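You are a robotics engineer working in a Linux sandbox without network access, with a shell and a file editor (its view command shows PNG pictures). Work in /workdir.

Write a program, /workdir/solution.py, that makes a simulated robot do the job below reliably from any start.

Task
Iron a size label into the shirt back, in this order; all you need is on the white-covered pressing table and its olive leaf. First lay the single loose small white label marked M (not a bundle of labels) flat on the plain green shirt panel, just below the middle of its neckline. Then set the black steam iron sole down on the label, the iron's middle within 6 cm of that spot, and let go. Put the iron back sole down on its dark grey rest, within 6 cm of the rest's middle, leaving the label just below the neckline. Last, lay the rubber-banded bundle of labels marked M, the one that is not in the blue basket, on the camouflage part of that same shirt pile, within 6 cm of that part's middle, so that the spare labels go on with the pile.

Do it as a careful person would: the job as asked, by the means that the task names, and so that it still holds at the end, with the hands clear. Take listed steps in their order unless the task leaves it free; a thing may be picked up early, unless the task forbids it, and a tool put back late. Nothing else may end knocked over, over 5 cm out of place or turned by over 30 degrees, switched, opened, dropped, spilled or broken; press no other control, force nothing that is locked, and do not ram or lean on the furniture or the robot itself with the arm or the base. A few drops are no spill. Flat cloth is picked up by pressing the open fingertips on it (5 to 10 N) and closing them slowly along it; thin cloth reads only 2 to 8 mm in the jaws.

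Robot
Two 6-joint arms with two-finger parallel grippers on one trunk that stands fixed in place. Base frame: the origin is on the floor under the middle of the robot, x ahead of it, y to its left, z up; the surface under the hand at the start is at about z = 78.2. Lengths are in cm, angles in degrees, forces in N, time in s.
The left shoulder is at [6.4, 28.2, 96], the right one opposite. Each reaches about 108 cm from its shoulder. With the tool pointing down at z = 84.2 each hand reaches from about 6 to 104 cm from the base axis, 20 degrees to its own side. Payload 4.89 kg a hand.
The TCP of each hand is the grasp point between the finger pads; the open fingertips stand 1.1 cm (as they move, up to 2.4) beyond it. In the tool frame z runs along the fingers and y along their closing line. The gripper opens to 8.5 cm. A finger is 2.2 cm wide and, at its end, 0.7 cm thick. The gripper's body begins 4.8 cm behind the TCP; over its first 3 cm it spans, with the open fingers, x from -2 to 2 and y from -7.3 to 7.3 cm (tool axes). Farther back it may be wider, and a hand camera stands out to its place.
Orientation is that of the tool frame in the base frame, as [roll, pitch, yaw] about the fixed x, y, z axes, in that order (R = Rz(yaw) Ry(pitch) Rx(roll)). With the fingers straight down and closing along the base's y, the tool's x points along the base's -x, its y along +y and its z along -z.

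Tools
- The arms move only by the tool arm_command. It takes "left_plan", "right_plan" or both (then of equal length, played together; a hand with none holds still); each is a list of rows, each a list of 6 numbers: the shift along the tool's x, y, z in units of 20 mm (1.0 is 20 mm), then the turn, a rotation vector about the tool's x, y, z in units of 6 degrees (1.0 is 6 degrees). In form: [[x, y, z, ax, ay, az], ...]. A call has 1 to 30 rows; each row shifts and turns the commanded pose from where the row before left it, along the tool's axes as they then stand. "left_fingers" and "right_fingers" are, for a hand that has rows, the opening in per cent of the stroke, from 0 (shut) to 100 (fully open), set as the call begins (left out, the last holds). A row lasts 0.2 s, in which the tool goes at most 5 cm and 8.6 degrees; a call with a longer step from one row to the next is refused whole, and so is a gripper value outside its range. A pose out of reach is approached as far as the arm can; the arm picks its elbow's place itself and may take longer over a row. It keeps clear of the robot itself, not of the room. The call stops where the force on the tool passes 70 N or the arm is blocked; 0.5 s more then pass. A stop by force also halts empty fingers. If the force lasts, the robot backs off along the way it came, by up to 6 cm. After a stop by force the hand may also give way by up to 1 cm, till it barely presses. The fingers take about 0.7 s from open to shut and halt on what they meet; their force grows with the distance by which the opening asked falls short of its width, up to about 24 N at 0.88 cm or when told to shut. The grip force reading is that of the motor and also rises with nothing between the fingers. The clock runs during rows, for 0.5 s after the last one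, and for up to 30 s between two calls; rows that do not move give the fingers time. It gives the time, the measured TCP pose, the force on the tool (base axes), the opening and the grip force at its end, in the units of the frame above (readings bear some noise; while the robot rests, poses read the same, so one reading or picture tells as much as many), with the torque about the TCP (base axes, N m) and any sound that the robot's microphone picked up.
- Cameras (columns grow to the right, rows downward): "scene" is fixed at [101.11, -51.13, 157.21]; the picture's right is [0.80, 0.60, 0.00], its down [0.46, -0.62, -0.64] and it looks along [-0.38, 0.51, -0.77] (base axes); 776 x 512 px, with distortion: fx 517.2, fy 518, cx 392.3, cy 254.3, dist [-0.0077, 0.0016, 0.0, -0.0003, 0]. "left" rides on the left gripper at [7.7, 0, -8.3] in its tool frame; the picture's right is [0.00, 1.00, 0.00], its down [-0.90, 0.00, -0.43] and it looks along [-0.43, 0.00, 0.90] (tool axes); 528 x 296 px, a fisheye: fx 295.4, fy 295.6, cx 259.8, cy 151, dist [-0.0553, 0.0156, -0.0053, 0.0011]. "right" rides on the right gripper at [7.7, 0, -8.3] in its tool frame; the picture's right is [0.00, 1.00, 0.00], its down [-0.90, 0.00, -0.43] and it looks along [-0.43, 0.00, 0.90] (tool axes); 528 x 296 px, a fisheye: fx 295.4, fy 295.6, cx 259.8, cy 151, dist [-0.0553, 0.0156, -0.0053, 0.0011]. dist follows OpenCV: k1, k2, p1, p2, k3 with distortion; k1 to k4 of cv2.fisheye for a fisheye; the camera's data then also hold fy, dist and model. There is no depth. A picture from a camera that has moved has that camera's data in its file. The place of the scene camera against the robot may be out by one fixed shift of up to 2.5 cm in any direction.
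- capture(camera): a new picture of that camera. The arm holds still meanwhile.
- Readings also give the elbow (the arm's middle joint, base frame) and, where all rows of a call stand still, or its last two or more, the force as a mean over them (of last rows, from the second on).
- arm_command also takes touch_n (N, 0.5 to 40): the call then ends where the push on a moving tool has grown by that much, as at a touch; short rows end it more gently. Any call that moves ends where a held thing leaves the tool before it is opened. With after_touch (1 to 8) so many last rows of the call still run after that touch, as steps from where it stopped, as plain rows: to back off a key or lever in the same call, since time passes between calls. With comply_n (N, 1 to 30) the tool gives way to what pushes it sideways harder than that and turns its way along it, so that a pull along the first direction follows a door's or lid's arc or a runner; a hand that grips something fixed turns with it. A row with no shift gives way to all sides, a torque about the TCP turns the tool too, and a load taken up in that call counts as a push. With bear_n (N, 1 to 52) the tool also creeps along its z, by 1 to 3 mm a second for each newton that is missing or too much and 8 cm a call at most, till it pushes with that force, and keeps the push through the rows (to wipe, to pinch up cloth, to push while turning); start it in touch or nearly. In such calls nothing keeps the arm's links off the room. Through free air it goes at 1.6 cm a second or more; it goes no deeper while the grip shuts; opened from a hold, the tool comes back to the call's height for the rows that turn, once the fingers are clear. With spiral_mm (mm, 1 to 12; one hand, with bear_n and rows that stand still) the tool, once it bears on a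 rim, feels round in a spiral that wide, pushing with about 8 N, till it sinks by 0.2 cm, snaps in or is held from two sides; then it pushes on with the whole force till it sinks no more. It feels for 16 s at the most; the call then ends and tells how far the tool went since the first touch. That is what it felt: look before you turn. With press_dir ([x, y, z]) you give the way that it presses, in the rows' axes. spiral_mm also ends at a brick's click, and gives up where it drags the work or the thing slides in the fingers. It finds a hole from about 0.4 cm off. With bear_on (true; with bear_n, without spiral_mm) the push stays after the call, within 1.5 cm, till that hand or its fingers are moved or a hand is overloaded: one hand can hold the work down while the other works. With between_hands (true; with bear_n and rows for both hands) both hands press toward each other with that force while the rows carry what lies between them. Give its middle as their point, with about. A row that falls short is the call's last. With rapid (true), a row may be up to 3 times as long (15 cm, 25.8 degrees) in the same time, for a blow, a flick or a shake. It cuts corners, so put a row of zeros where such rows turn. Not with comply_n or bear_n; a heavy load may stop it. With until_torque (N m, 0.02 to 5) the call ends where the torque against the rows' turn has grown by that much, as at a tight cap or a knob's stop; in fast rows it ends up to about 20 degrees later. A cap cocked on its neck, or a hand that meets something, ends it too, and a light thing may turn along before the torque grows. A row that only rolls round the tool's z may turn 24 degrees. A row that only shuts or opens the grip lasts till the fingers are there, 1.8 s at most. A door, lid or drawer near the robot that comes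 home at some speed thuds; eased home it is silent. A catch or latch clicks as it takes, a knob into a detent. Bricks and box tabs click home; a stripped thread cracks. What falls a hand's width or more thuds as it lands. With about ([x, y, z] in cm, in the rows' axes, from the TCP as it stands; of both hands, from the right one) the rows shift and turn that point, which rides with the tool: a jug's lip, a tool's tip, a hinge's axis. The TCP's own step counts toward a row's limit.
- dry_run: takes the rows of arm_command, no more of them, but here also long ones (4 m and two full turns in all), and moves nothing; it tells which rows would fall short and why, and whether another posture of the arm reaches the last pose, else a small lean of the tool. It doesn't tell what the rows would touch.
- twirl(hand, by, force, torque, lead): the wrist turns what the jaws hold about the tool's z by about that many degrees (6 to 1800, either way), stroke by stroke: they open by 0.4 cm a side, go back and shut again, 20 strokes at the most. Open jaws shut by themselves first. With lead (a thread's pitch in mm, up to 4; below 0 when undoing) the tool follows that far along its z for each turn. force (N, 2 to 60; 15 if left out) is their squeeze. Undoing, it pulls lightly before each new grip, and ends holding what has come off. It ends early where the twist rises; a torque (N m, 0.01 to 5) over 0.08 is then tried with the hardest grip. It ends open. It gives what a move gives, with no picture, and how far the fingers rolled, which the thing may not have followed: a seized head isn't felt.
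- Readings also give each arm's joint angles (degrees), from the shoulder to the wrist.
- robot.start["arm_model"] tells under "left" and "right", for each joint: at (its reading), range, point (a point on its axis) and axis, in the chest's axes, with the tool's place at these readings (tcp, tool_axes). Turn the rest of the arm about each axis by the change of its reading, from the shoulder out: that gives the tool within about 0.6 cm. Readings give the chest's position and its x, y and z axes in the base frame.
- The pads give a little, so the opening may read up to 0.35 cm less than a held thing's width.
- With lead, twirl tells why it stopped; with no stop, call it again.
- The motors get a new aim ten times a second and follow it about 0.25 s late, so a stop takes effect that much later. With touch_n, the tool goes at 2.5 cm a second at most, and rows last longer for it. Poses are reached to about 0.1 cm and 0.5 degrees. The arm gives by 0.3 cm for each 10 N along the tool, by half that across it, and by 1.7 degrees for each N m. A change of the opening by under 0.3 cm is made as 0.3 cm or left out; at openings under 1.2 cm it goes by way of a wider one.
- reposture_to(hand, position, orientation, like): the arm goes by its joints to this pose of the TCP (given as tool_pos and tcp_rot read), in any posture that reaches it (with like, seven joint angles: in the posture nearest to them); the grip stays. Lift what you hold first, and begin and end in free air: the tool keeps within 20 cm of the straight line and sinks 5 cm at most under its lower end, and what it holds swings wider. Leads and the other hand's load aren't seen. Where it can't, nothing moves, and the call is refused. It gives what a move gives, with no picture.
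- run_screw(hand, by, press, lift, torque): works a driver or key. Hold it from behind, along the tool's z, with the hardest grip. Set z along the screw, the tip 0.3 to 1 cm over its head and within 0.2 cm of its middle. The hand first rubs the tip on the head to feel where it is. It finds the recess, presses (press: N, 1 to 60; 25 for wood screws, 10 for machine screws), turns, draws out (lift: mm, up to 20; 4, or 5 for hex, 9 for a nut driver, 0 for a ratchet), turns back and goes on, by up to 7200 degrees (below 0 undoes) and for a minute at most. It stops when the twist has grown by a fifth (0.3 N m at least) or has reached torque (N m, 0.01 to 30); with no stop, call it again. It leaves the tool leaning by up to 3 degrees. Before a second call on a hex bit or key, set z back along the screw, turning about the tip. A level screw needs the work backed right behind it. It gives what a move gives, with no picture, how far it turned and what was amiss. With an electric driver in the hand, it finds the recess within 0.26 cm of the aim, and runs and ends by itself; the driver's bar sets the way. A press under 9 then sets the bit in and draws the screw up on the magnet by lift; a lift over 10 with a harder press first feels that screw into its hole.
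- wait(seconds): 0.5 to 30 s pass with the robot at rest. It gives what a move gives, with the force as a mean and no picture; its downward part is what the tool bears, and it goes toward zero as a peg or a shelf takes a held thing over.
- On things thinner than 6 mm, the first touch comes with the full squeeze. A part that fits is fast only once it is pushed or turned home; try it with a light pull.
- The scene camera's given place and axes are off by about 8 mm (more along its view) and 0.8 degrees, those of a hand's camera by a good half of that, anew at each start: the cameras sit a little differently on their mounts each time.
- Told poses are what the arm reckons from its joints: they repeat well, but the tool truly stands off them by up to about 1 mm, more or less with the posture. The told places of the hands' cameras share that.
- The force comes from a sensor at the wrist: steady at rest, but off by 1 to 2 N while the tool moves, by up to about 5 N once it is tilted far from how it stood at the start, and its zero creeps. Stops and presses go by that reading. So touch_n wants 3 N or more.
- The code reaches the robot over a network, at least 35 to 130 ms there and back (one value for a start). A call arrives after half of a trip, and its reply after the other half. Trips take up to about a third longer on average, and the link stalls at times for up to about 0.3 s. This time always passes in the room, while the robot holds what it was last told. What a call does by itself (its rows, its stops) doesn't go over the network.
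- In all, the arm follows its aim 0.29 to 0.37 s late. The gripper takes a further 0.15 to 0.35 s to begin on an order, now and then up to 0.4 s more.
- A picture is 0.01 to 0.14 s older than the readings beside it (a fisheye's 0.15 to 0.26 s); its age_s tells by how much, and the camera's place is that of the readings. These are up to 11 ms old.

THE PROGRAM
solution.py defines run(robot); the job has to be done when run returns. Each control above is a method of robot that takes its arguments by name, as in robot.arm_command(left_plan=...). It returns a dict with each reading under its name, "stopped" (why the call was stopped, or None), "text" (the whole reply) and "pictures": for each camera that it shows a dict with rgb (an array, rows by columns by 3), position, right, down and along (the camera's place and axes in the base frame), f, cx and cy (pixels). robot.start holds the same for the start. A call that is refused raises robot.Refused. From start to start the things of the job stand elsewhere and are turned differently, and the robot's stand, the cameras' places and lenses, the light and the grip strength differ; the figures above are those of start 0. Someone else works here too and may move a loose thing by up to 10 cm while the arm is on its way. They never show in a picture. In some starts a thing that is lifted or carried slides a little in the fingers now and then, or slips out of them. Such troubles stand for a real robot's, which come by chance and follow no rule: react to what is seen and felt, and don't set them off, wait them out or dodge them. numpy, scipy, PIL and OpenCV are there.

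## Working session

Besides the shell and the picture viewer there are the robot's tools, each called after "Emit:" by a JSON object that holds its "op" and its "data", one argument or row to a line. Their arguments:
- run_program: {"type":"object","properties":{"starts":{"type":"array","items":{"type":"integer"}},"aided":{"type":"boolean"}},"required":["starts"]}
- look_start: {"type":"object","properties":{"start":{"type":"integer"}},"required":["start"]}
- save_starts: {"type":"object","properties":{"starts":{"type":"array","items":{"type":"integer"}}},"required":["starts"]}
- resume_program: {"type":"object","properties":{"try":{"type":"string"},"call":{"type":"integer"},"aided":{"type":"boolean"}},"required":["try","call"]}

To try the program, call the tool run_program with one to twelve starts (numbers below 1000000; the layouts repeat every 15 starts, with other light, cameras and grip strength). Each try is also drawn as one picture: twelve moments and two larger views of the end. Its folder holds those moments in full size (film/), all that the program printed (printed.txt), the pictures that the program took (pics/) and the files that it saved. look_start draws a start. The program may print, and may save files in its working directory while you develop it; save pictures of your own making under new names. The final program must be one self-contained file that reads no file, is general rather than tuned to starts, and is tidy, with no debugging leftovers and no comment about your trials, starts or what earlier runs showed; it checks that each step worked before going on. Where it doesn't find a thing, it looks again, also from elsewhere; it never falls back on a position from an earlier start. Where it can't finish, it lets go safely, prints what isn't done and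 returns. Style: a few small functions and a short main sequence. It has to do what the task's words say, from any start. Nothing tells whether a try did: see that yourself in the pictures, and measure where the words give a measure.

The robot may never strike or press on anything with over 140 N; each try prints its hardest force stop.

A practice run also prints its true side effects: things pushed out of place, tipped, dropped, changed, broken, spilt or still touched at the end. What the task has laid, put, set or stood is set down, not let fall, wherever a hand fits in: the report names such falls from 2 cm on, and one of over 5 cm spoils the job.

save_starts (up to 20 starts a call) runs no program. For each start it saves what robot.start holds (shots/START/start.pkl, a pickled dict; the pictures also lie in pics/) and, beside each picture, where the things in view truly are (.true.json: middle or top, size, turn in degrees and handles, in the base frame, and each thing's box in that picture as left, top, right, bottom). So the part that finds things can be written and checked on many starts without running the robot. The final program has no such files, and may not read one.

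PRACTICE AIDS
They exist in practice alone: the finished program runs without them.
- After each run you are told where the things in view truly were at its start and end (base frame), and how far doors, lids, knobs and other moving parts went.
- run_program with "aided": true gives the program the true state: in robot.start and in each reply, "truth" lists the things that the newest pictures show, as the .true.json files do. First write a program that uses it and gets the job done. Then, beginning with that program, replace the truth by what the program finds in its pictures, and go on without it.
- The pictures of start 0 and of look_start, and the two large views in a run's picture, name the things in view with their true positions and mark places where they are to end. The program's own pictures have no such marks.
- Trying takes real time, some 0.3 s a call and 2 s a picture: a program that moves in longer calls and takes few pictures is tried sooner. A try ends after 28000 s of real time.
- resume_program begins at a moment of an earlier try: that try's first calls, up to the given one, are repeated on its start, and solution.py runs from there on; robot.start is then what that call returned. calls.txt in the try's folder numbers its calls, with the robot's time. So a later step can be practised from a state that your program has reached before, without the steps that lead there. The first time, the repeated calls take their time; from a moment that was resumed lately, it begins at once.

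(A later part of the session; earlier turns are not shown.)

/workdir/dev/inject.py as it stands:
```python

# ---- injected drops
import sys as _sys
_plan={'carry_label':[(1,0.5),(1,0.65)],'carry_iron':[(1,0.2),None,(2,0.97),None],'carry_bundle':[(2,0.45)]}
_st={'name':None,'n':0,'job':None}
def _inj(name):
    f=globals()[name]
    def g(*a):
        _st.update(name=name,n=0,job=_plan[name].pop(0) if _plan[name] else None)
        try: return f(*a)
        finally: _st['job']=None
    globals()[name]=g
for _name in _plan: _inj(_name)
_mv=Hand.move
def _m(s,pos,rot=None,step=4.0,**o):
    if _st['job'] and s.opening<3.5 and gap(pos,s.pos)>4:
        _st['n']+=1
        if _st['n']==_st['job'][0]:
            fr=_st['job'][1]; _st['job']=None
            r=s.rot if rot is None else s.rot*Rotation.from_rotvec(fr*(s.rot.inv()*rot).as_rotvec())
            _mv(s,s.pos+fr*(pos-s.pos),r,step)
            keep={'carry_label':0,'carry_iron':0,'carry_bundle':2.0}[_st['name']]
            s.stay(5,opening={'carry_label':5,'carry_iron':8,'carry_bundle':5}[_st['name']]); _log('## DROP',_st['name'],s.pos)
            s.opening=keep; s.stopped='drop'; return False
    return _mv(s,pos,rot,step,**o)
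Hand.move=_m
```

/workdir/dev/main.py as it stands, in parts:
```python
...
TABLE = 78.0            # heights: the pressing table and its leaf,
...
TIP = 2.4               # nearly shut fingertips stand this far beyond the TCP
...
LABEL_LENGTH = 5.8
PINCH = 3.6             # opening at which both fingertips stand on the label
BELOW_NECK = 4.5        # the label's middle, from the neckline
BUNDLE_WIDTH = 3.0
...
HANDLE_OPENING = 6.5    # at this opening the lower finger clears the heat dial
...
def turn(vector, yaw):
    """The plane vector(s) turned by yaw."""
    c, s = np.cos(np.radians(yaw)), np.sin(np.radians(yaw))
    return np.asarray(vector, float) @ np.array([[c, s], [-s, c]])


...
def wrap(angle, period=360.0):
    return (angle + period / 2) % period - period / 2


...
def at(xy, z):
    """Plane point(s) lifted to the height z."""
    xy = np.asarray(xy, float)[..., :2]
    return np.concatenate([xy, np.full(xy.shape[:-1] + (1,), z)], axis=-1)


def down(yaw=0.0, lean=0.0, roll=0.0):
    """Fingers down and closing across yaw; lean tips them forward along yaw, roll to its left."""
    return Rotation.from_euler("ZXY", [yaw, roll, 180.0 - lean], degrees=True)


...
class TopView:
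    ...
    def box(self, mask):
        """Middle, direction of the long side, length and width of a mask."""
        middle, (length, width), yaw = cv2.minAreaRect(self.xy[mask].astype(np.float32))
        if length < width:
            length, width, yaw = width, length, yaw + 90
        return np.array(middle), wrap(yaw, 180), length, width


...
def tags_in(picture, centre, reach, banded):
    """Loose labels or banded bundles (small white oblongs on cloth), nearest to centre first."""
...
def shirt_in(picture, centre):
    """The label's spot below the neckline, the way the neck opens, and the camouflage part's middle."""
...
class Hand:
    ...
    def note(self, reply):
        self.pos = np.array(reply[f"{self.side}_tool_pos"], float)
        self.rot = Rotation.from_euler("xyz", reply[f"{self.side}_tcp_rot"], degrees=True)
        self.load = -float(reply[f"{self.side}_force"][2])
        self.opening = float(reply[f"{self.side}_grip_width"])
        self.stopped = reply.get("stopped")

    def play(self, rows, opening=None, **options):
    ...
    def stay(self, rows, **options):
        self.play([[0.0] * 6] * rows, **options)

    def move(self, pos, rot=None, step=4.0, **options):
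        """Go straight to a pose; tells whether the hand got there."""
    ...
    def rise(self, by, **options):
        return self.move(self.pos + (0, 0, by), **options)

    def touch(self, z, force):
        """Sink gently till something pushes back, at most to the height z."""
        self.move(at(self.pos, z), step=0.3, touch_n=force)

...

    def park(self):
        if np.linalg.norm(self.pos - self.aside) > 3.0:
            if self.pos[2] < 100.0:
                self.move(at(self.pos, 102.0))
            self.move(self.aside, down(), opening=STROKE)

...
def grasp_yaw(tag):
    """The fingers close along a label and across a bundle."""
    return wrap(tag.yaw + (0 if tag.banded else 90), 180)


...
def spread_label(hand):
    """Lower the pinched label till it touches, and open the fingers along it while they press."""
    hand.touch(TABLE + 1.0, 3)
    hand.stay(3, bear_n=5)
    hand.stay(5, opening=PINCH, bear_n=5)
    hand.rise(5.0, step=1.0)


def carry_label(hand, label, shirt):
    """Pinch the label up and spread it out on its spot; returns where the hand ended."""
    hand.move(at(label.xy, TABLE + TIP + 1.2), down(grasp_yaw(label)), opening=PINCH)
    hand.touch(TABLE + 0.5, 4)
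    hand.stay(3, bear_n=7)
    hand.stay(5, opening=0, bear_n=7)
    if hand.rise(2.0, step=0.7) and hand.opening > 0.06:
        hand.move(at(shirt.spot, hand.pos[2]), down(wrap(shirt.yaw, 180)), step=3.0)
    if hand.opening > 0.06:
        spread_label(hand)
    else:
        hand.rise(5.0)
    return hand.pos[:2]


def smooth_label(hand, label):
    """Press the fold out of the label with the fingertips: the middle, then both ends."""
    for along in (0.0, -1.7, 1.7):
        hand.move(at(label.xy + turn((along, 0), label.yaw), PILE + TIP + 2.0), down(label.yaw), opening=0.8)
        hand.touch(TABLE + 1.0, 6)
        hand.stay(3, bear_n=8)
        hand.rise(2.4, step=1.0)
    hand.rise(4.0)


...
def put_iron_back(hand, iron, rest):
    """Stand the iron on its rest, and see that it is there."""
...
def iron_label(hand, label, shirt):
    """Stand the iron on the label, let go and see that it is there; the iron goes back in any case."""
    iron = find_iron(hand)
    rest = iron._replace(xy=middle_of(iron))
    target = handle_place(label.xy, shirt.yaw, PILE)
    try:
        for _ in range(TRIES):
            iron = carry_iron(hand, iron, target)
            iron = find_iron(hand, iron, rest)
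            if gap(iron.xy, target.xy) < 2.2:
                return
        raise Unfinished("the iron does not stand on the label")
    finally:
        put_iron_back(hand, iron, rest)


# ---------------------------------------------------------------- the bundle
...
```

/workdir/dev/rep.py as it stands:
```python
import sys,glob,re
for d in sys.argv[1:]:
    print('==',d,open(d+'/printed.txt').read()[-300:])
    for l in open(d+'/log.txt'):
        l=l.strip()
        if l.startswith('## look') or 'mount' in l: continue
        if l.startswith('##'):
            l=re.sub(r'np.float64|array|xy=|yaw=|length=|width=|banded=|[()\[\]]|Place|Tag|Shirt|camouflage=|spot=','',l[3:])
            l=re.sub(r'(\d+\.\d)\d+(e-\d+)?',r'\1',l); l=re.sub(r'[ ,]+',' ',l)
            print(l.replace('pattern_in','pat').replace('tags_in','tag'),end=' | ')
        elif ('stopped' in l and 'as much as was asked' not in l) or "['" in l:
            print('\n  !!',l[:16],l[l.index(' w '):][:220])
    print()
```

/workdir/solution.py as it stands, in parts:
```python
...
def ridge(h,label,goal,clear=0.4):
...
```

View /tmp/a.png

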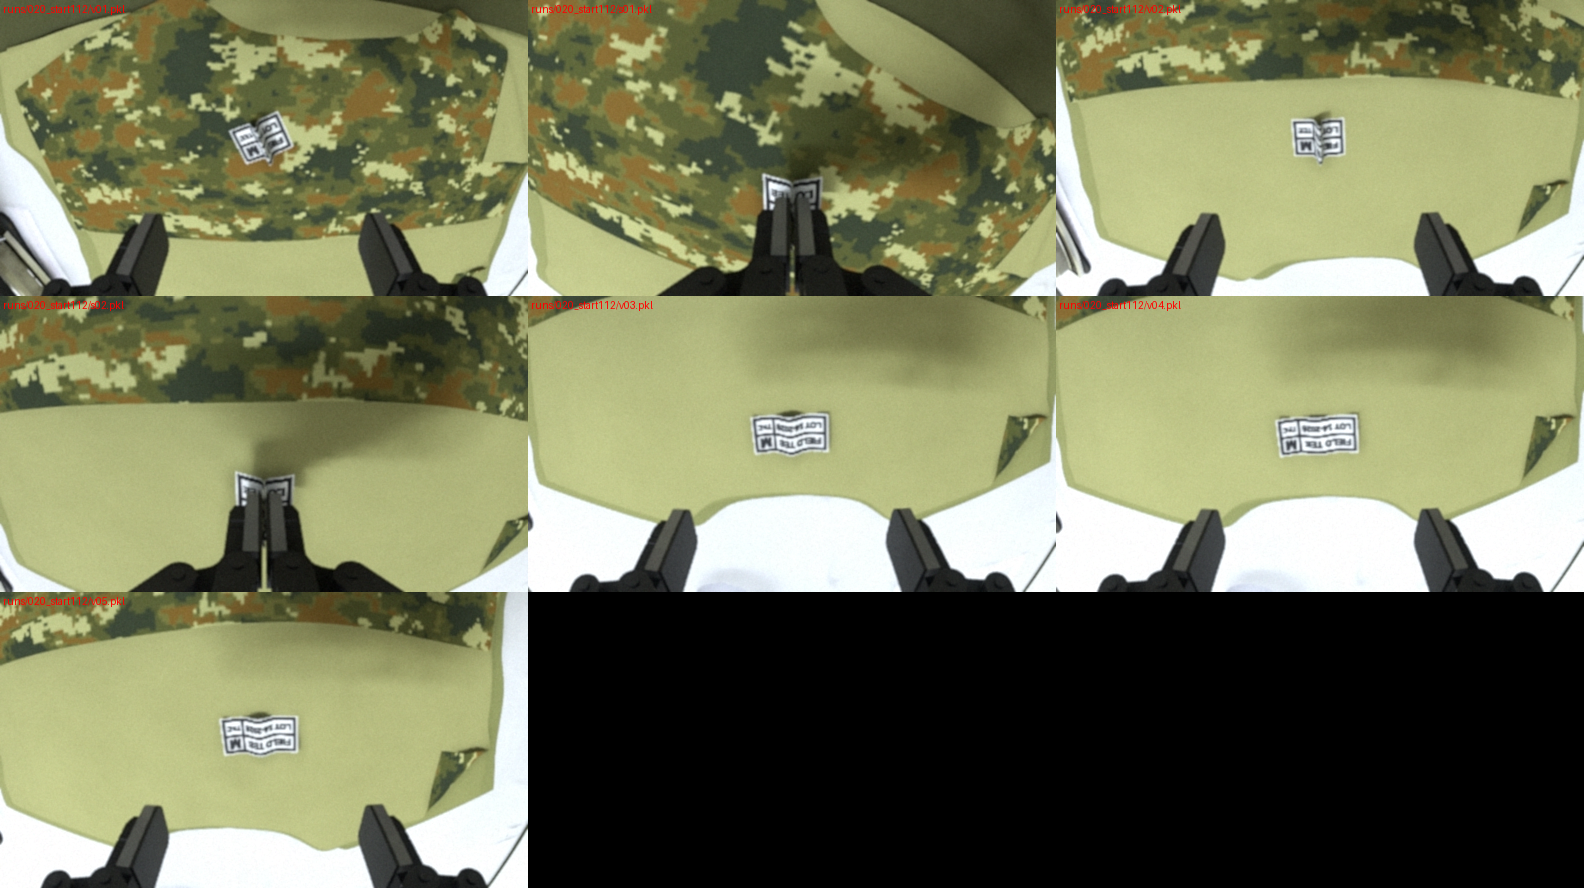

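```bash
cd /workdir && grep -h " l 5 0 {'bear_n': 7}" -A1 runs/01[3489]*/log.txt runs/009*/log.txt 2>/dev/null | grep -v '^--' | sed 's/.* w //' | awk '{print $1}' | paste - - | sort | uniq -c
```

```text
      4 0.15	0.15
     10 0.16	0.16
      8 0.17	0.17
      1 0.21	0.21
      1 0.24	0.2
      2 0.24	0.24
      1 0.37	0.24
      1 0.65	0.23
```

```bash
cd /workdir && python3 - <<'E'
s=open('dev/main.py').read()
old=s[s.index('def carry_label('):s.index('def smooth_label(')]
new='''def pinch_label(hand, label):
    """Take a flat label with both fingertips pressed on it, and a folded one by its ridge."""
    folded = label.length < LABEL_LENGTH - 1.3
    opening = RIDGE_OPENING if folded else min(PINCH, label.length - 2.0)
    hand.move(at(label.xy, TABLE + TIP + 2.0), down(grasp_yaw(label)), opening=opening)
    hand.touch(TABLE + 0.5, 4)
    if folded:
        hand.rise(0.4)
        hand.stay(5, opening=0)
    else:
        hand.stay(3, bear_n=7)
        hand.stay(5, opening=0, bear_n=7)


def carry_label(hand, label, shirt):
    """Pinch the label up and spread it out on its spot; returns where the hand ended."""
    pinch_label(hand, label)
    if hand.rise(2.0, step=0.7) and EMPTY < hand.opening < LABEL_ALONE:
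        hand.move(at(shirt.spot, hand.pos[2]), down(wrap(shirt.yaw, 180)), step=3.0)
    if hand.opening > EMPTY:
        spread_label(hand)
    else:
        hand.rise(5.0)
    return hand.pos[:2]


'''
s=s.replace(old,new)
s=s.replace('''PINCH = 3.6             # opening at which both fingertips stand on the label
''','''PINCH = 3.6             # opening at which both fingertips stand on the flat label
RIDGE_OPENING = 2.6     # opening that spans the ridge of a folded label
EMPTY = 0.06            # shut jaws read less than this with nothing in them,
LABEL_ALONE = 0.195     # and more than this when they hold shirt cloth with the label
''')
s=s.replace('''        middle, (length, width), yaw = cv2.minAreaRect(self.xy[mask].astype(np.float32))
        if length < width:
''','''        middle, (length, width), yaw = cv2.minAreaRect(self.xy[mask].astype(np.float32))
        if turn(self.xy[mask], -yaw).std(axis=0).argmax() == 1:
''')
open('dev/main.py','w').write(s)
E
cat > dev/d12.py <<'E'
import sys,pickle,numpy as np,cv2
sys.path.insert(0,'dev')
from main import *
for f,c in (('runs/019_start112/v04.pkl',(58.7,16.2)),('runs/019_start108/v04.pkl',(59.2,11.3)),('runs/019_start109/v04.pkl',(64.1,20.9)),('runs/019_start112/v06.pkl',(58.7,16.2)),('runs/020_start112/v02.pkl',(73,20)),('runs/020_start112/v03.pkl',(80,22))):
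    p=pickle.load(open(f,'rb'))['pictures']['left']
    print(tags_in(p,c,16,False))
p=pickle.load(open('runs/019_start112/v01.pkl','rb'))['pictures']['left']; print(shirt_in(p,(64,21)))
E
python3 dev/d12.py
sed -i "s/^_plan=.*/_plan={'carry_label':[(1,0.25),(1,0.4),(1,0.75)],'carry_iron':[],'carry_bundle':[(1,0.5),(1,0.7)]}/" dev/inject.py
cat dev/main.py dev/hook.py dev/inject.py > solution.py
```

```text
[Tag(xy=array([59.07249069, 16.4006958 ]), yaw=-66.25048065185547, length=3.7286276817321777, width=3.3332114219665527, banded=False)]
[Tag(xy=array([59.64546967, 11.38879204]), yaw=-68.74951553344727, length=3.70316481590271, width=3.3303616046905518, banded=False)]
[Tag(xy=array([64.50260162, 20.9177494 ]), yaw=-67.38013076782227, length=3.7230775356292725, width=3.2430763244628906, banded=False)]
[Tag(xy=array([59.12966156, 16.42414093]), yaw=-66.80133819580078, length=3.750110387802124, width=3.403463363647461, banded=False)]
[Tag(xy=array([72.89955139, 19.97735786]), yaw=-88.49267375469208, length=3.7481770515441895, width=3.4051339626312256, banded=False)]
[Tag(xy=array([79.67914581, 22.41551018]), yaw=-86.82009816169739, length=5.43606424331665, width=3.221696138381958, banded=False)]
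Shirt(spot=array([79.70928253, 22.54360517]), yaw=2.6025619506835866, camouflage=array([59.32848896, 18.34752886]))
```

Emit:
{"op": "run_program", "data": {
  "starts": [108,109]
}}

```text
start 108: the program ran to its end; ended at 301 s after 205 calls; force stops 0; side effects: none; picture: runs/021_start108/film.png
truly, at the start (base frame, cm): size label middle [38.0, 5.0, 78.0], its own corners [[35.0, 6.2, 78.0], [38.9, 1.9, 78.0], [41.0, 3.8, 78.0], [37.1, 8.1, 78.0]], 100% lying open; panel neck area top [80.0, 16.3, 78.0], turned -90.0 degrees; steam iron middle [81.2, -26.0, 86.3], turned 17.0 degrees; pressing table top [96.0, 30.0, 78.0], turned -90.0 degrees; iron rest middle [81.6, -25.6, 78.6], turned -82.0 degrees; rubber-banded label bundle middle [42.1, -7.9, 78.8], turned -13.0 degrees; iron heat dial middle [78.7, -22.6, 87.1], turned to 180.0 degrees (shut 0.0, open 240.0); steam button middle [83.5, -19.6, 91.8], slid to -0.0 (shut 0.0, open 0.4); loose paper leaf middle [82.6, -26.5, 78.1], its own corners [[67.4, -18.7, 78.1], [68.6, -36.3, 78.1], [97.7, -34.3, 78.1], [96.6, -16.8, 78.2]], 100% lying open; loose paper leaf middle [82.6, -25.9, 78.1], its own corners [[67.6, -17.2, 78.1], [68.4, -35.9, 78.0], [97.6, -34.7, 78.1], [96.8, -15.9, 78.1]], 100% lying open; loose paper leaf middle [82.6, -25.3, 78.0], its own corners [[67.3, -16.4, 78.1], [68.8, -36.4, 78.0], [97.9, -34.2, 78.0], [96.4, -14.3, 78.0]], 100% lying open; loose paper leaf middle [82.6, -24.8, 78.0], its own corners [[67.4, -15.1, 78.0], [68.6, -36.1, 78.0], [97.8, -34.5, 78.0], [96.6, -13.5, 78.0]], 100% lying open; shirt back panel middle [59.0, 15.9, 78.3], its own corners [[49.4, 44.8, 78.3], [50.0, -12.5, 78.2], [53.8, -10.6, 78.4], [61.1, 32.0, 78.5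]], 57% lying open; shirt back panel middle [67.3, 16.8, 78.2], its own corners [[48.4, 44.3, 78.2], [49.9, -11.2, 78.2], [84.6, -8.8, 78.2], [77.6, 36.3, 78.3]], 100% lying open; shirt back panel middle [67.7, 17.7, 78.0], its own corners [[47.9, 46.2, 78.0], [50.4, -12.3, 78.0], [85.4, -8.6, 78.0], [82.6, 46.3, 78.0]], 100% lying open; shirt back panel middle [67.9, 16.1, 78.1], its own corners [[49.2, 45.6, 78.1], [50.1, -14.2, 78.0], [85.5, -11.1, 78.0], [83.1, 44.2, 78.1]], 100% lying open
truly, at the end (base frame, cm): size label middle [80.2, 17.0, 78.3], its own corners [[78.7, 19.7, 78.3], [78.8, 14.1, 78.3], [81.6, 14.1, 78.3], [81.5, 19.9, 78.3]], 100% lying open; panel neck area top [80.0, 16.3, 78.0], turned -90.0 degrees; steam iron middle [79.9, -26.8, 86.3], turned 7.0 degrees; pressing table top [96.0, 30.0, 78.0], turned -90.0 degrees; iron rest middle [81.7, -25.6, 78.6], turned -83.0 degrees; rubber-banded label bundle middle [60.2, 13.2, 79.2], turned -15.0 degrees; looped cloth scrap middle [61.0, 58.7, 78.5]; bundle ticket middle [61.6, 61.9, 78.0], its own corners [[58.1, 63.5, 78.0], [59.1, 59.0, 78.0], [65.1, 60.4, 78.0], [64.1, 64.9, 78.0]], 100% lying open; uncut label strip middle [57.3, -43.7, 75.0], its own corners [[26.7, -39.7, 75.0], [26.4, -45.5, 75.0], [88.0, -47.7, 75.0], [88.2, -41.9, 75.0]], 100% lying open; iron cord middle [48.1, -74.5, 77.3]
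truly, parts that move: iron heat dial turns from 0 (shut) to 240 (open) degrees: 180 at the start, 180 to 180 on the way, 180 at the end; steam button slides from 0 (shut) to 4 (open) mm: -0 at the start, -0 to -0 on the way, -0 at the end; binder clip handle turns from 0 (shut) to 36 (open) degrees: -0 at the start, -0 to -0 on the way, -0 at the end; lighter trigger slides from 0 (shut) to 5 (open) mm: -0 at the start, -0 to -0 on the way, -0 at the end

start 109: the program ran to its end; ended at 307 s after 209 calls; force stops 0; side effects: none; picture: runs/021_start109/film.png
truly, at the start (base frame, cm): size label middle [43.0, 15.0, 78.0], its own corners [[40.0, 16.2, 78.0], [43.9, 11.9, 78.0], [46.0, 13.8, 78.0], [42.1, 18.1, 78.0]], 100% lying open; panel neck area top [85.0, 26.3, 78.0], turned -90.0 degrees; steam iron middle [86.2, -16.0, 86.3], turned 17.0 degrees; pressing table top [101.0, 40.0, 78.0], turned -90.0 degrees; iron rest middle [86.6, -15.6, 78.6], turned -82.0 degrees; rubber-banded label bundle middle [26.7, -2.8, 78.8], turned 111.0 degrees; shirt back panel middle [64.0, 25.9, 78.3], its own corners [[54.4, 54.8, 78.3], [55.0, -2.5, 78.2], [58.8, -0.6, 78.4], [66.1, 42.0, 78.5]], 57% lying open; shirt back panel middle [72.3, 26.8, 78.2], its own corners [[53.4, 54.3, 78.2], [54.9, -1.2, 78.2], [89.6, 1.2, 78.2], [82.6, 46.3, 78.3]], 100% lying open; shirt back panel middle [72.7, 27.7, 78.0], its own corners [[52.9, 56.2, 78.0], [55.4, -2.3, 78.0], [90.4, 1.4, 78.0], [87.6, 56.3, 78.0]], 100% lying open; shirt back panel middle [72.9, 26.1, 78.1], its own corners [[54.2, 55.6, 78.1], [55.1, -4.2, 78.0], [90.5, -1.1, 78.0], [88.1, 54.2, 78.1]], 100% lying open; iron heat dial middle [83.7, -12.6, 87.1], turned to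 180.0 degrees (shut 0.0, open 240.0); steam button middle [88.5, -9.6, 91.8], slid to -0.0 (shut 0.0, open 0.4); uncut label strip middle [61.6, -35.8, 75.0], its own corners [[31.5, -28.5, 75.0], [30.7, -34.3, 75.0], [91.7, -43.1, 75.0], [92.5, -37.3, 75.0]], 100% lying open; loose paper leaf middle [87.6, -16.5, 78.1], its own corners [[72.4, -8.7, 78.1], [73.6, -26.3, 78.1], [102.7, -24.3, 78.1], [101.6, -6.8, 78.2]], 100% lying open; loose paper leaf middle [87.6, -15.9, 78.1], its own corners [[72.6, -7.2, 78.1], [73.4, -25.9, 78.0], [102.6, -24.7, 78.1], [101.8, -5.9, 78.1]], 100% lying open; loose paper leaf middle [87.6, -15.3, 78.0], its own corners [[72.3, -6.4, 78.1], [73.8, -26.4, 78.0], [102.9, -24.2, 78.0], [101.4, -4.3, 78.0]], 100% lying open
truly, at the end (base frame, cm): size label middle [85.3, 26.4, 78.3], its own corners [[83.9, 29.3, 78.3], [83.9, 23.6, 78.3], [86.7, 23.6, 78.3], [86.7, 29.3, 78.3]], 100% lying open; panel neck area top [85.0, 26.3, 78.0], turned -90.0 degrees; steam iron middle [85.4, -17.0, 86.3], turned 8.0 degrees; pressing table top [101.0, 40.0, 78.0], turned -90.0 degrees; iron rest middle [86.6, -15.7, 78.6], turned -82.0 degrees; rubber-banded label bundle middle [64.7, 22.6, 79.2], turned 110.0 degrees; iron cord middle [50.1, -67.3, 77.4]; iron plug middle [53.0, -87.7, 97.0], turned 180.0 degrees; looped cloth scrap middle [66.0, 68.7, 78.5]; iron mains switch middle [64.0, -87.3, 96.9], turned to 14.0 degrees (shut -14.0, open 14.0); bundle ticket middle [66.6, 71.9, 78.0], its own corners [[63.1, 73.5, 78.0], [64.1, 69.0, 78.0], [70.1, 70.4, 78.0], [69.1, 74.9, 78.0]], 100% lying open; uncut label strip middle [62.2, -34.1, 75.0], its own corners [[31.6, -29.5, 75.0], [31.2, -35.3, 75.0], [92.7, -38.7, 75.0], [93.1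, -32.9, 75.0]], 100% lying open; shirt back panel middle [64.0, 25.9, 78.3], its own corners [[54.4, 54.8, 78.3], [55.0, -2.5, 78.2], [58.8, -0.6, 78.4], [66.1, 42.0, 78.5]], 57% lying open
truly, parts that move: iron heat dial turns from 0 (shut) to 240 (open) degrees: 180 at the start, 180 to 180 on the way, 180 at the end; steam button slides from 0 (shut) to 4 (open) mm: -0 at the start, -0 to -0 on the way, -0 at the end; iron mains switch turns from -14 (shut) to 14 (open) degrees: 14 at the start, 14 to 14 on the way, 14 at the end; binder clip handle turns from 0 (shut) to 36 (open) degrees: -0 at the start, -0 to -0 on the way, -0 at the end
```

```bash
cd /workdir; python3 dev/rep.py runs/021_* | cut -c1-3000
```

```text
== runs/021_start108 
shirt_in 80.5 17.5 1.9 59.9 13.3 | tag 38.1 5.1 -48.0 5.8 2.9 False | tag 37.9 5.0 -48.0 5.8 2.8 False | DROP carry_label 48.5 8.1 82.3 | carry_label 48.5 8.1 | tag 48.8 8.2 -56.3 3.8 3.3 False | DROP carry_label 61.5 12. 83.1 | carry_label 61.5 11.9 | tag 61.6 12.0 -68.7 3.7 3.2 False | DROP carry_label 75.7 16.1 83.2 | carry_label 75.8 16.1 | tag 75.7 16.1 -81.8 3.6 3.1 False | carry_label 80.5 17.5 | tag 80.5 16.9 -87.9 4.9 3.1 False | tag 80.3 17.0 -90.0 5.6 2.8 False | pat 78.4 -23.7 17.5 z=79.1 | score 0.7 | pat 78.4 -23.5 16.0 z=79.1 | score 0.8 | least_lean 0 | carry_iron 77.5 18.4 2.8 z=78.2 | pat 77.8 19.3 7.8 z=78.2 | score 0.8 | pat 80.9 -25.9 7.5 z=79.1 | score 0.9 | find_rest 80.9 -25.9 7.5 z=79.1 | least_lean 0 | carry_iron 78.1 -24.8 7.4 z=79.1 | pat 81.1 -25.6 6.5 z=79.1 | score 0.8 | find_rest 81.1 -25.6 6.5 z=79.1 | pat 77.5 -23.8 5.9 z=79.1 | score 0.8 | shirt_in 80.5 17.5 1.9 59.9 13.3 | tag 80.1 17.0 -90.0 5.6 2.7 False | tag 41.6 -8.2 -14.0 5.9 3.1 True | tag 41.7 -7.9 -14.0 5.9 2.9 True | 
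  !! 249.8 r 4 None {  w 2.01 0.1 stopped in row 4 (right hand): the held thing left the tool; the commanded pose is now the measured one
DROP carry_bundle 41.8 2.7 82.6 | carry_bundle 41.8 2.7 | tag 41.8 1. -14.6 5.8 3.0 True | DROP carry_bundle 41.8 9.7 82.5 | carry_bundle 41.8 9.6 | tag 41.7 9.5 -15.2 5.9 3.1 True | carry_bundle 60.0 13.2 | tag 60.1 13.0 -15.6 5.9 3.1 True | 
== runs/021_start109 
shirt_in 85.2 26.9 2.6 64.8 22.5 | tag 43. 14.5 -48.8 5.9 3.0 False | tag 43.0 14.8 -47.7 5.8 2.9 False | DROP carry_label 53.5 17.9 82.3 | carry_label 53.6 17.8 | tag 53.8 17.9 -56.3 3.7 3.3 False | DROP carry_label 66.3 21.5 83.0 | carry_label 66.3 21.5 | tag 66.5 21.5 -69.6 3.7 3.1 False | DROP carry_label 80.6 25.5 83.2 | carry_label 80.5 25.5 | tag 80.5 25.3 -83.6 3.6 3.1 False | carry_label 85.3 26.9 | tag 85.4 26.1 -88.6 4.8 3.2 False | tag 85.4 26.2 -90.0 5.5 2.8 False | pat 83.6 -13.6 17.0 z=79.1 | score 0.7 | pat 83.4 -13.6 16.5 z=79.1 | score 0.7 | least_lean 10 | carry_iron 82.7 27.7 3.4 z=78.2 | pat 82.8 27.6 3.9 z=78.2 | score 0.8 | pat 86.0 -16.0 8.0 z=79.1 | score 0.9 | find_rest 86.0 -16.0 8.0 z=79.1 | least_lean 10 | carry_iron 83.0 -14.6 8.8 z=79.1 | pat 86.3 -15.7 4.5 z=79.1 | score 0.7 | find_rest 86.3 -15.7 4.5 z=79.1 | pat 82.9 -14.2 7.8 z=79.1 | score 0.7 | shirt_in 85.2 26.9 2.6 64.7 22.4 | tag 85.3 26.2 -90.0 5.6 2.7 False | tag 26.6 -3.2 -69.7 5.6 2.8 True | tag 26.6 -2.5 -69.7 6.1 2.9 True | DROP carry_bundle 36.7 9.9 82.5 | carry_bundle 36.7 9.9 | tag 36.5 9.5 -69.0 5.8 2.8 True | DROP carry_bundle 43.7 18.5 82.6 | carry_bundle 43.7 18.5 | tag 43.4 18.4 -69.6 5.8 2.8 True | carry_bundle 64.6 22.5 | tag 64.6 22.5 -69.6 5.9 2.9 True | 
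```

View /workdir/runs/021_start108/film.png

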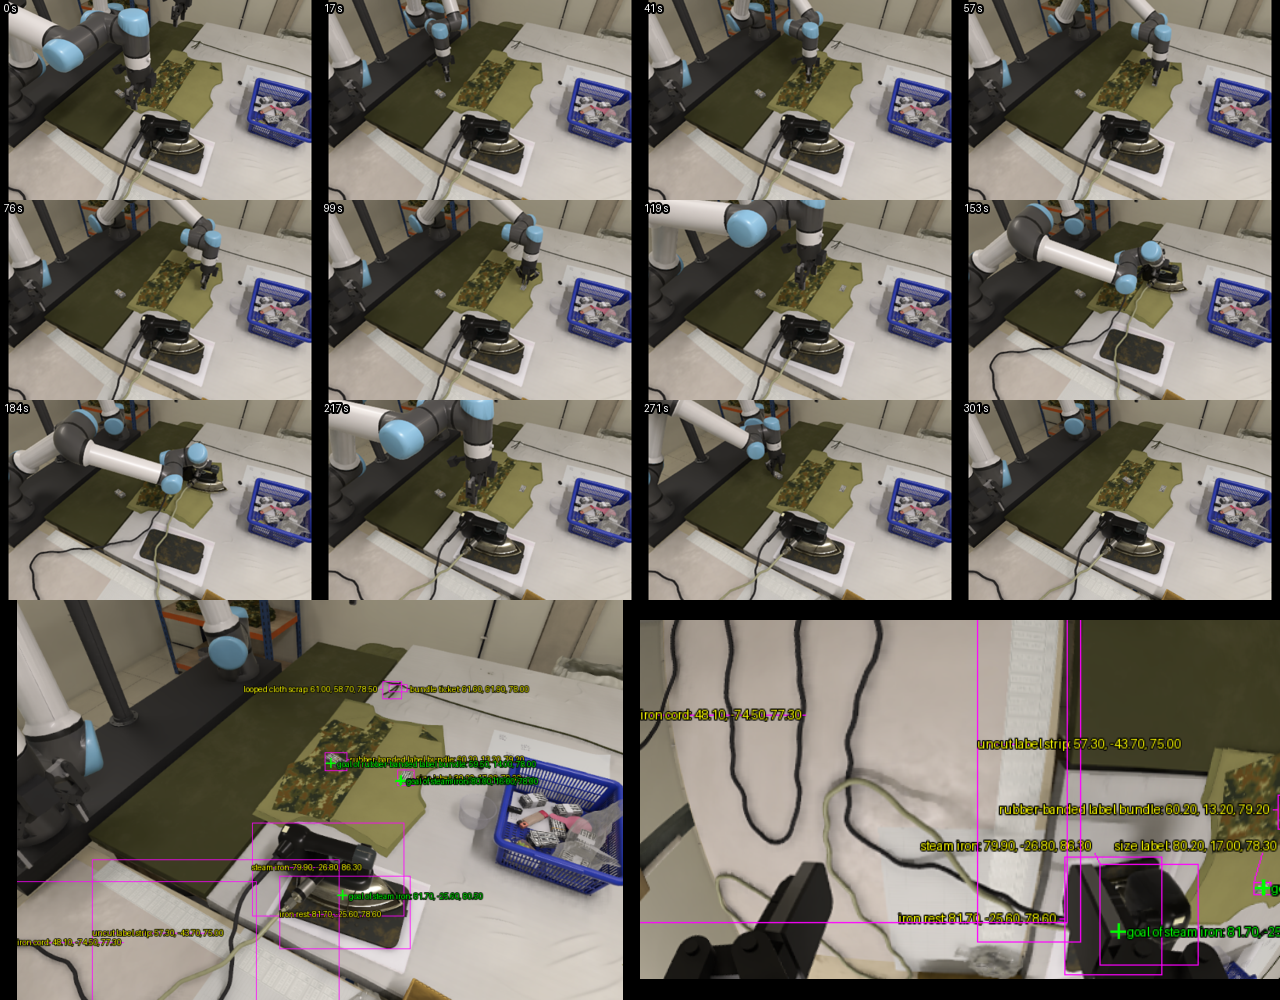

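```bash
cd /workdir && ls runs/019_start108/film runs/014_start106/film; python3 - <<'E'
from PIL import Image, ImageDraw
import glob
ims=[]
for d in ('runs/014_start106','runs/019_start108'):
    fs=sorted(glob.glob(d+'/film/*'))
    fs=[f for f in fs if Image.open(f).size==Image.open(fs[0]).size][4:12]
    for f in fs:
        i=Image.open(f).convert('RGB'); w,h=i.size
        i=i.crop((0,int(h*.4),int(w*.7),h)).resize((400,226)); ImageDraw.Draw(i).text((3,3),f[5:],fill=(255,0,0)); ims.append(i)
W=Image.new('RGB',(1600,226*4))
for k,i in enumerate(ims): W.paste(i,(400*(k%4),226*(k//4)))
W.save('/tmp/a.png')
E
```

```text
runs/014_start106/film:
00_0s.png
01_17s.png
02_34s.png
03_53s.png
04_70s.png
05_88s.png
06_103s.png
07_124s.png
08_152s.png
09_181s.png
10_214s.png
11_248s.png

runs/019_start108/film:
00_0s.png
01_22s.png
02_42s.png
03_65s.png
04_92s.png
05_112s.png
06_142s.png
07_170s.png
08_211s.png
09_263s.png
10_313s.png
11_381s.png
```

View /tmp/a.png

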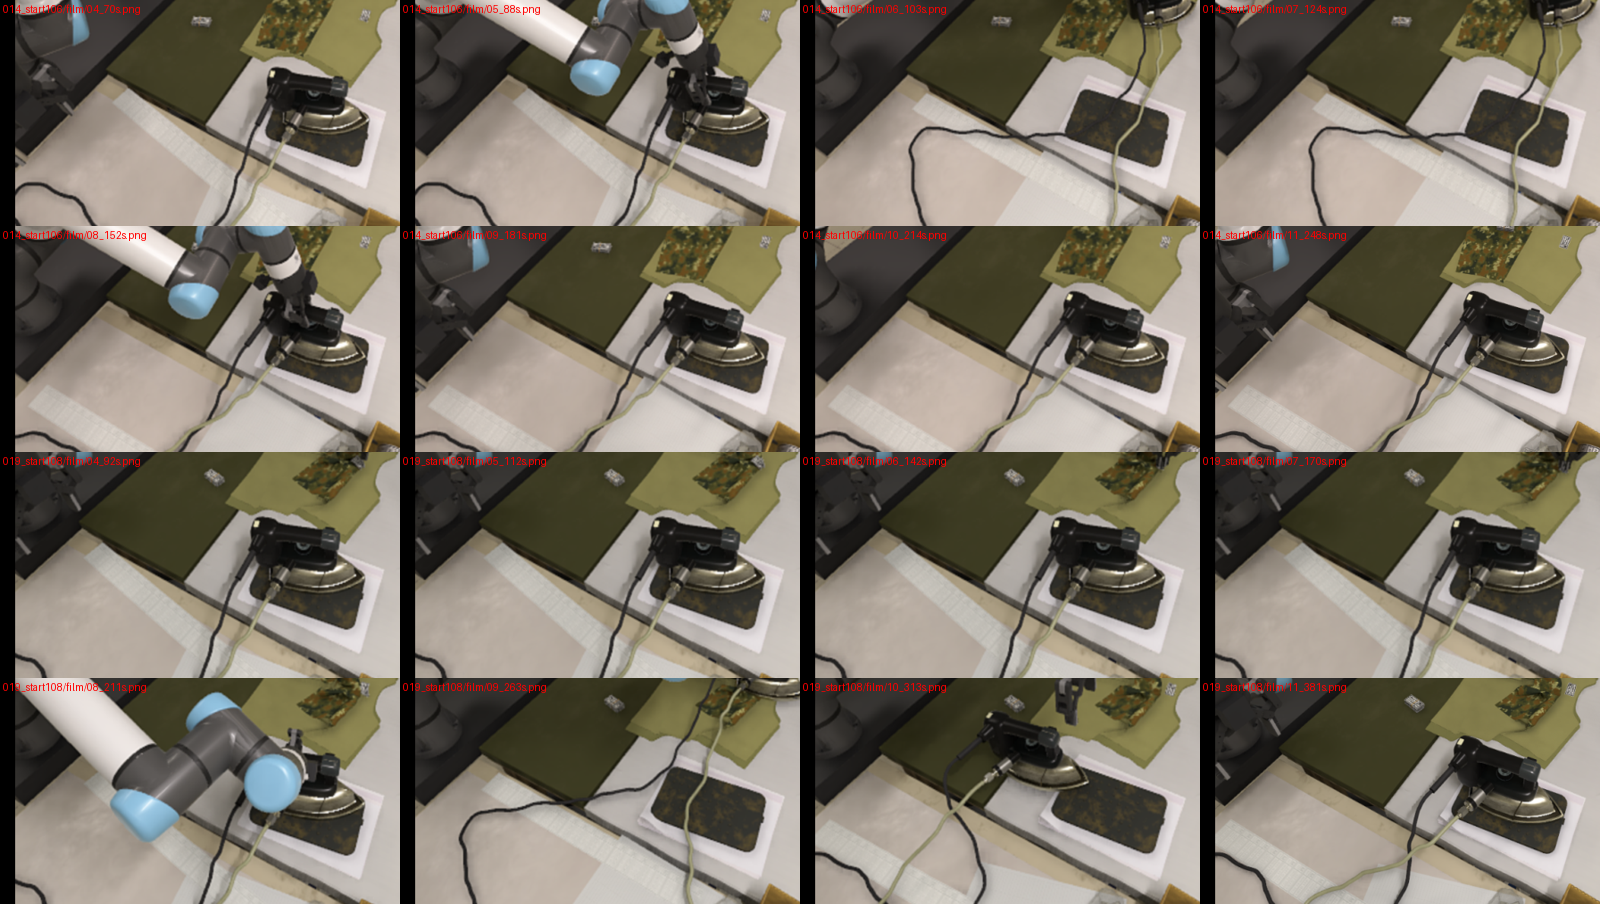

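```bash
cd /workdir && python3 - <<'E'
s=open('dev/main.py').read()
s=s.replace('''        self.stopped = reply.get("stopped")
''','''        self.squeeze = float(reply[f"{self.side}_finger_force"])
        self.stopped = reply.get("stopped")
''')
s=s.replace('''    def park(self):
''','''    def let_go(self):
        """Set down whatever the hand still holds, open it and draw it back."""
        if self.opening > EMPTY and self.squeeze > 5.0:
            self.touch(TABLE + 1.0, 8)
            self.stay(5, opening=HANDLE_OPENING)
            self.move(self.pos - self.rot.apply((0, 0, 12)))

    def park(self):
        self.let_go()
''')
s=s.replace('''    finally:
        put_iron_back(hand, iron, rest)
''','''    finally:
        hand.let_go()
        put_iron_back(hand, iron, rest)
''')
open('dev/main.py','w').write(s)
E
cp dev/main.py solution.py; python3 -m pyflakes solution.py; python3 -c "
import pickle;r=pickle.load(open('shots/0/start.pkl','rb'));print([k for k in r])"; awk 'length>120' solution.py
```

```text
['stopped', 'text', 'time', 'left_tool_pos', 'left_tcp_rot', 'left_force', 'left_ft_torque', 'left_grip_width', 'left_finger_force', 'left_joint angles', 'left_elbow', 'right_tool_pos', 'right_tcp_rot', 'right_force', 'right_ft_torque', 'right_grip_width', 'right_finger_force', 'right_joint angles', 'right_elbow', 'chest position', 'chest axes', 'pictures', 'arm_model']
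python3.13: No module named pyflakes
```

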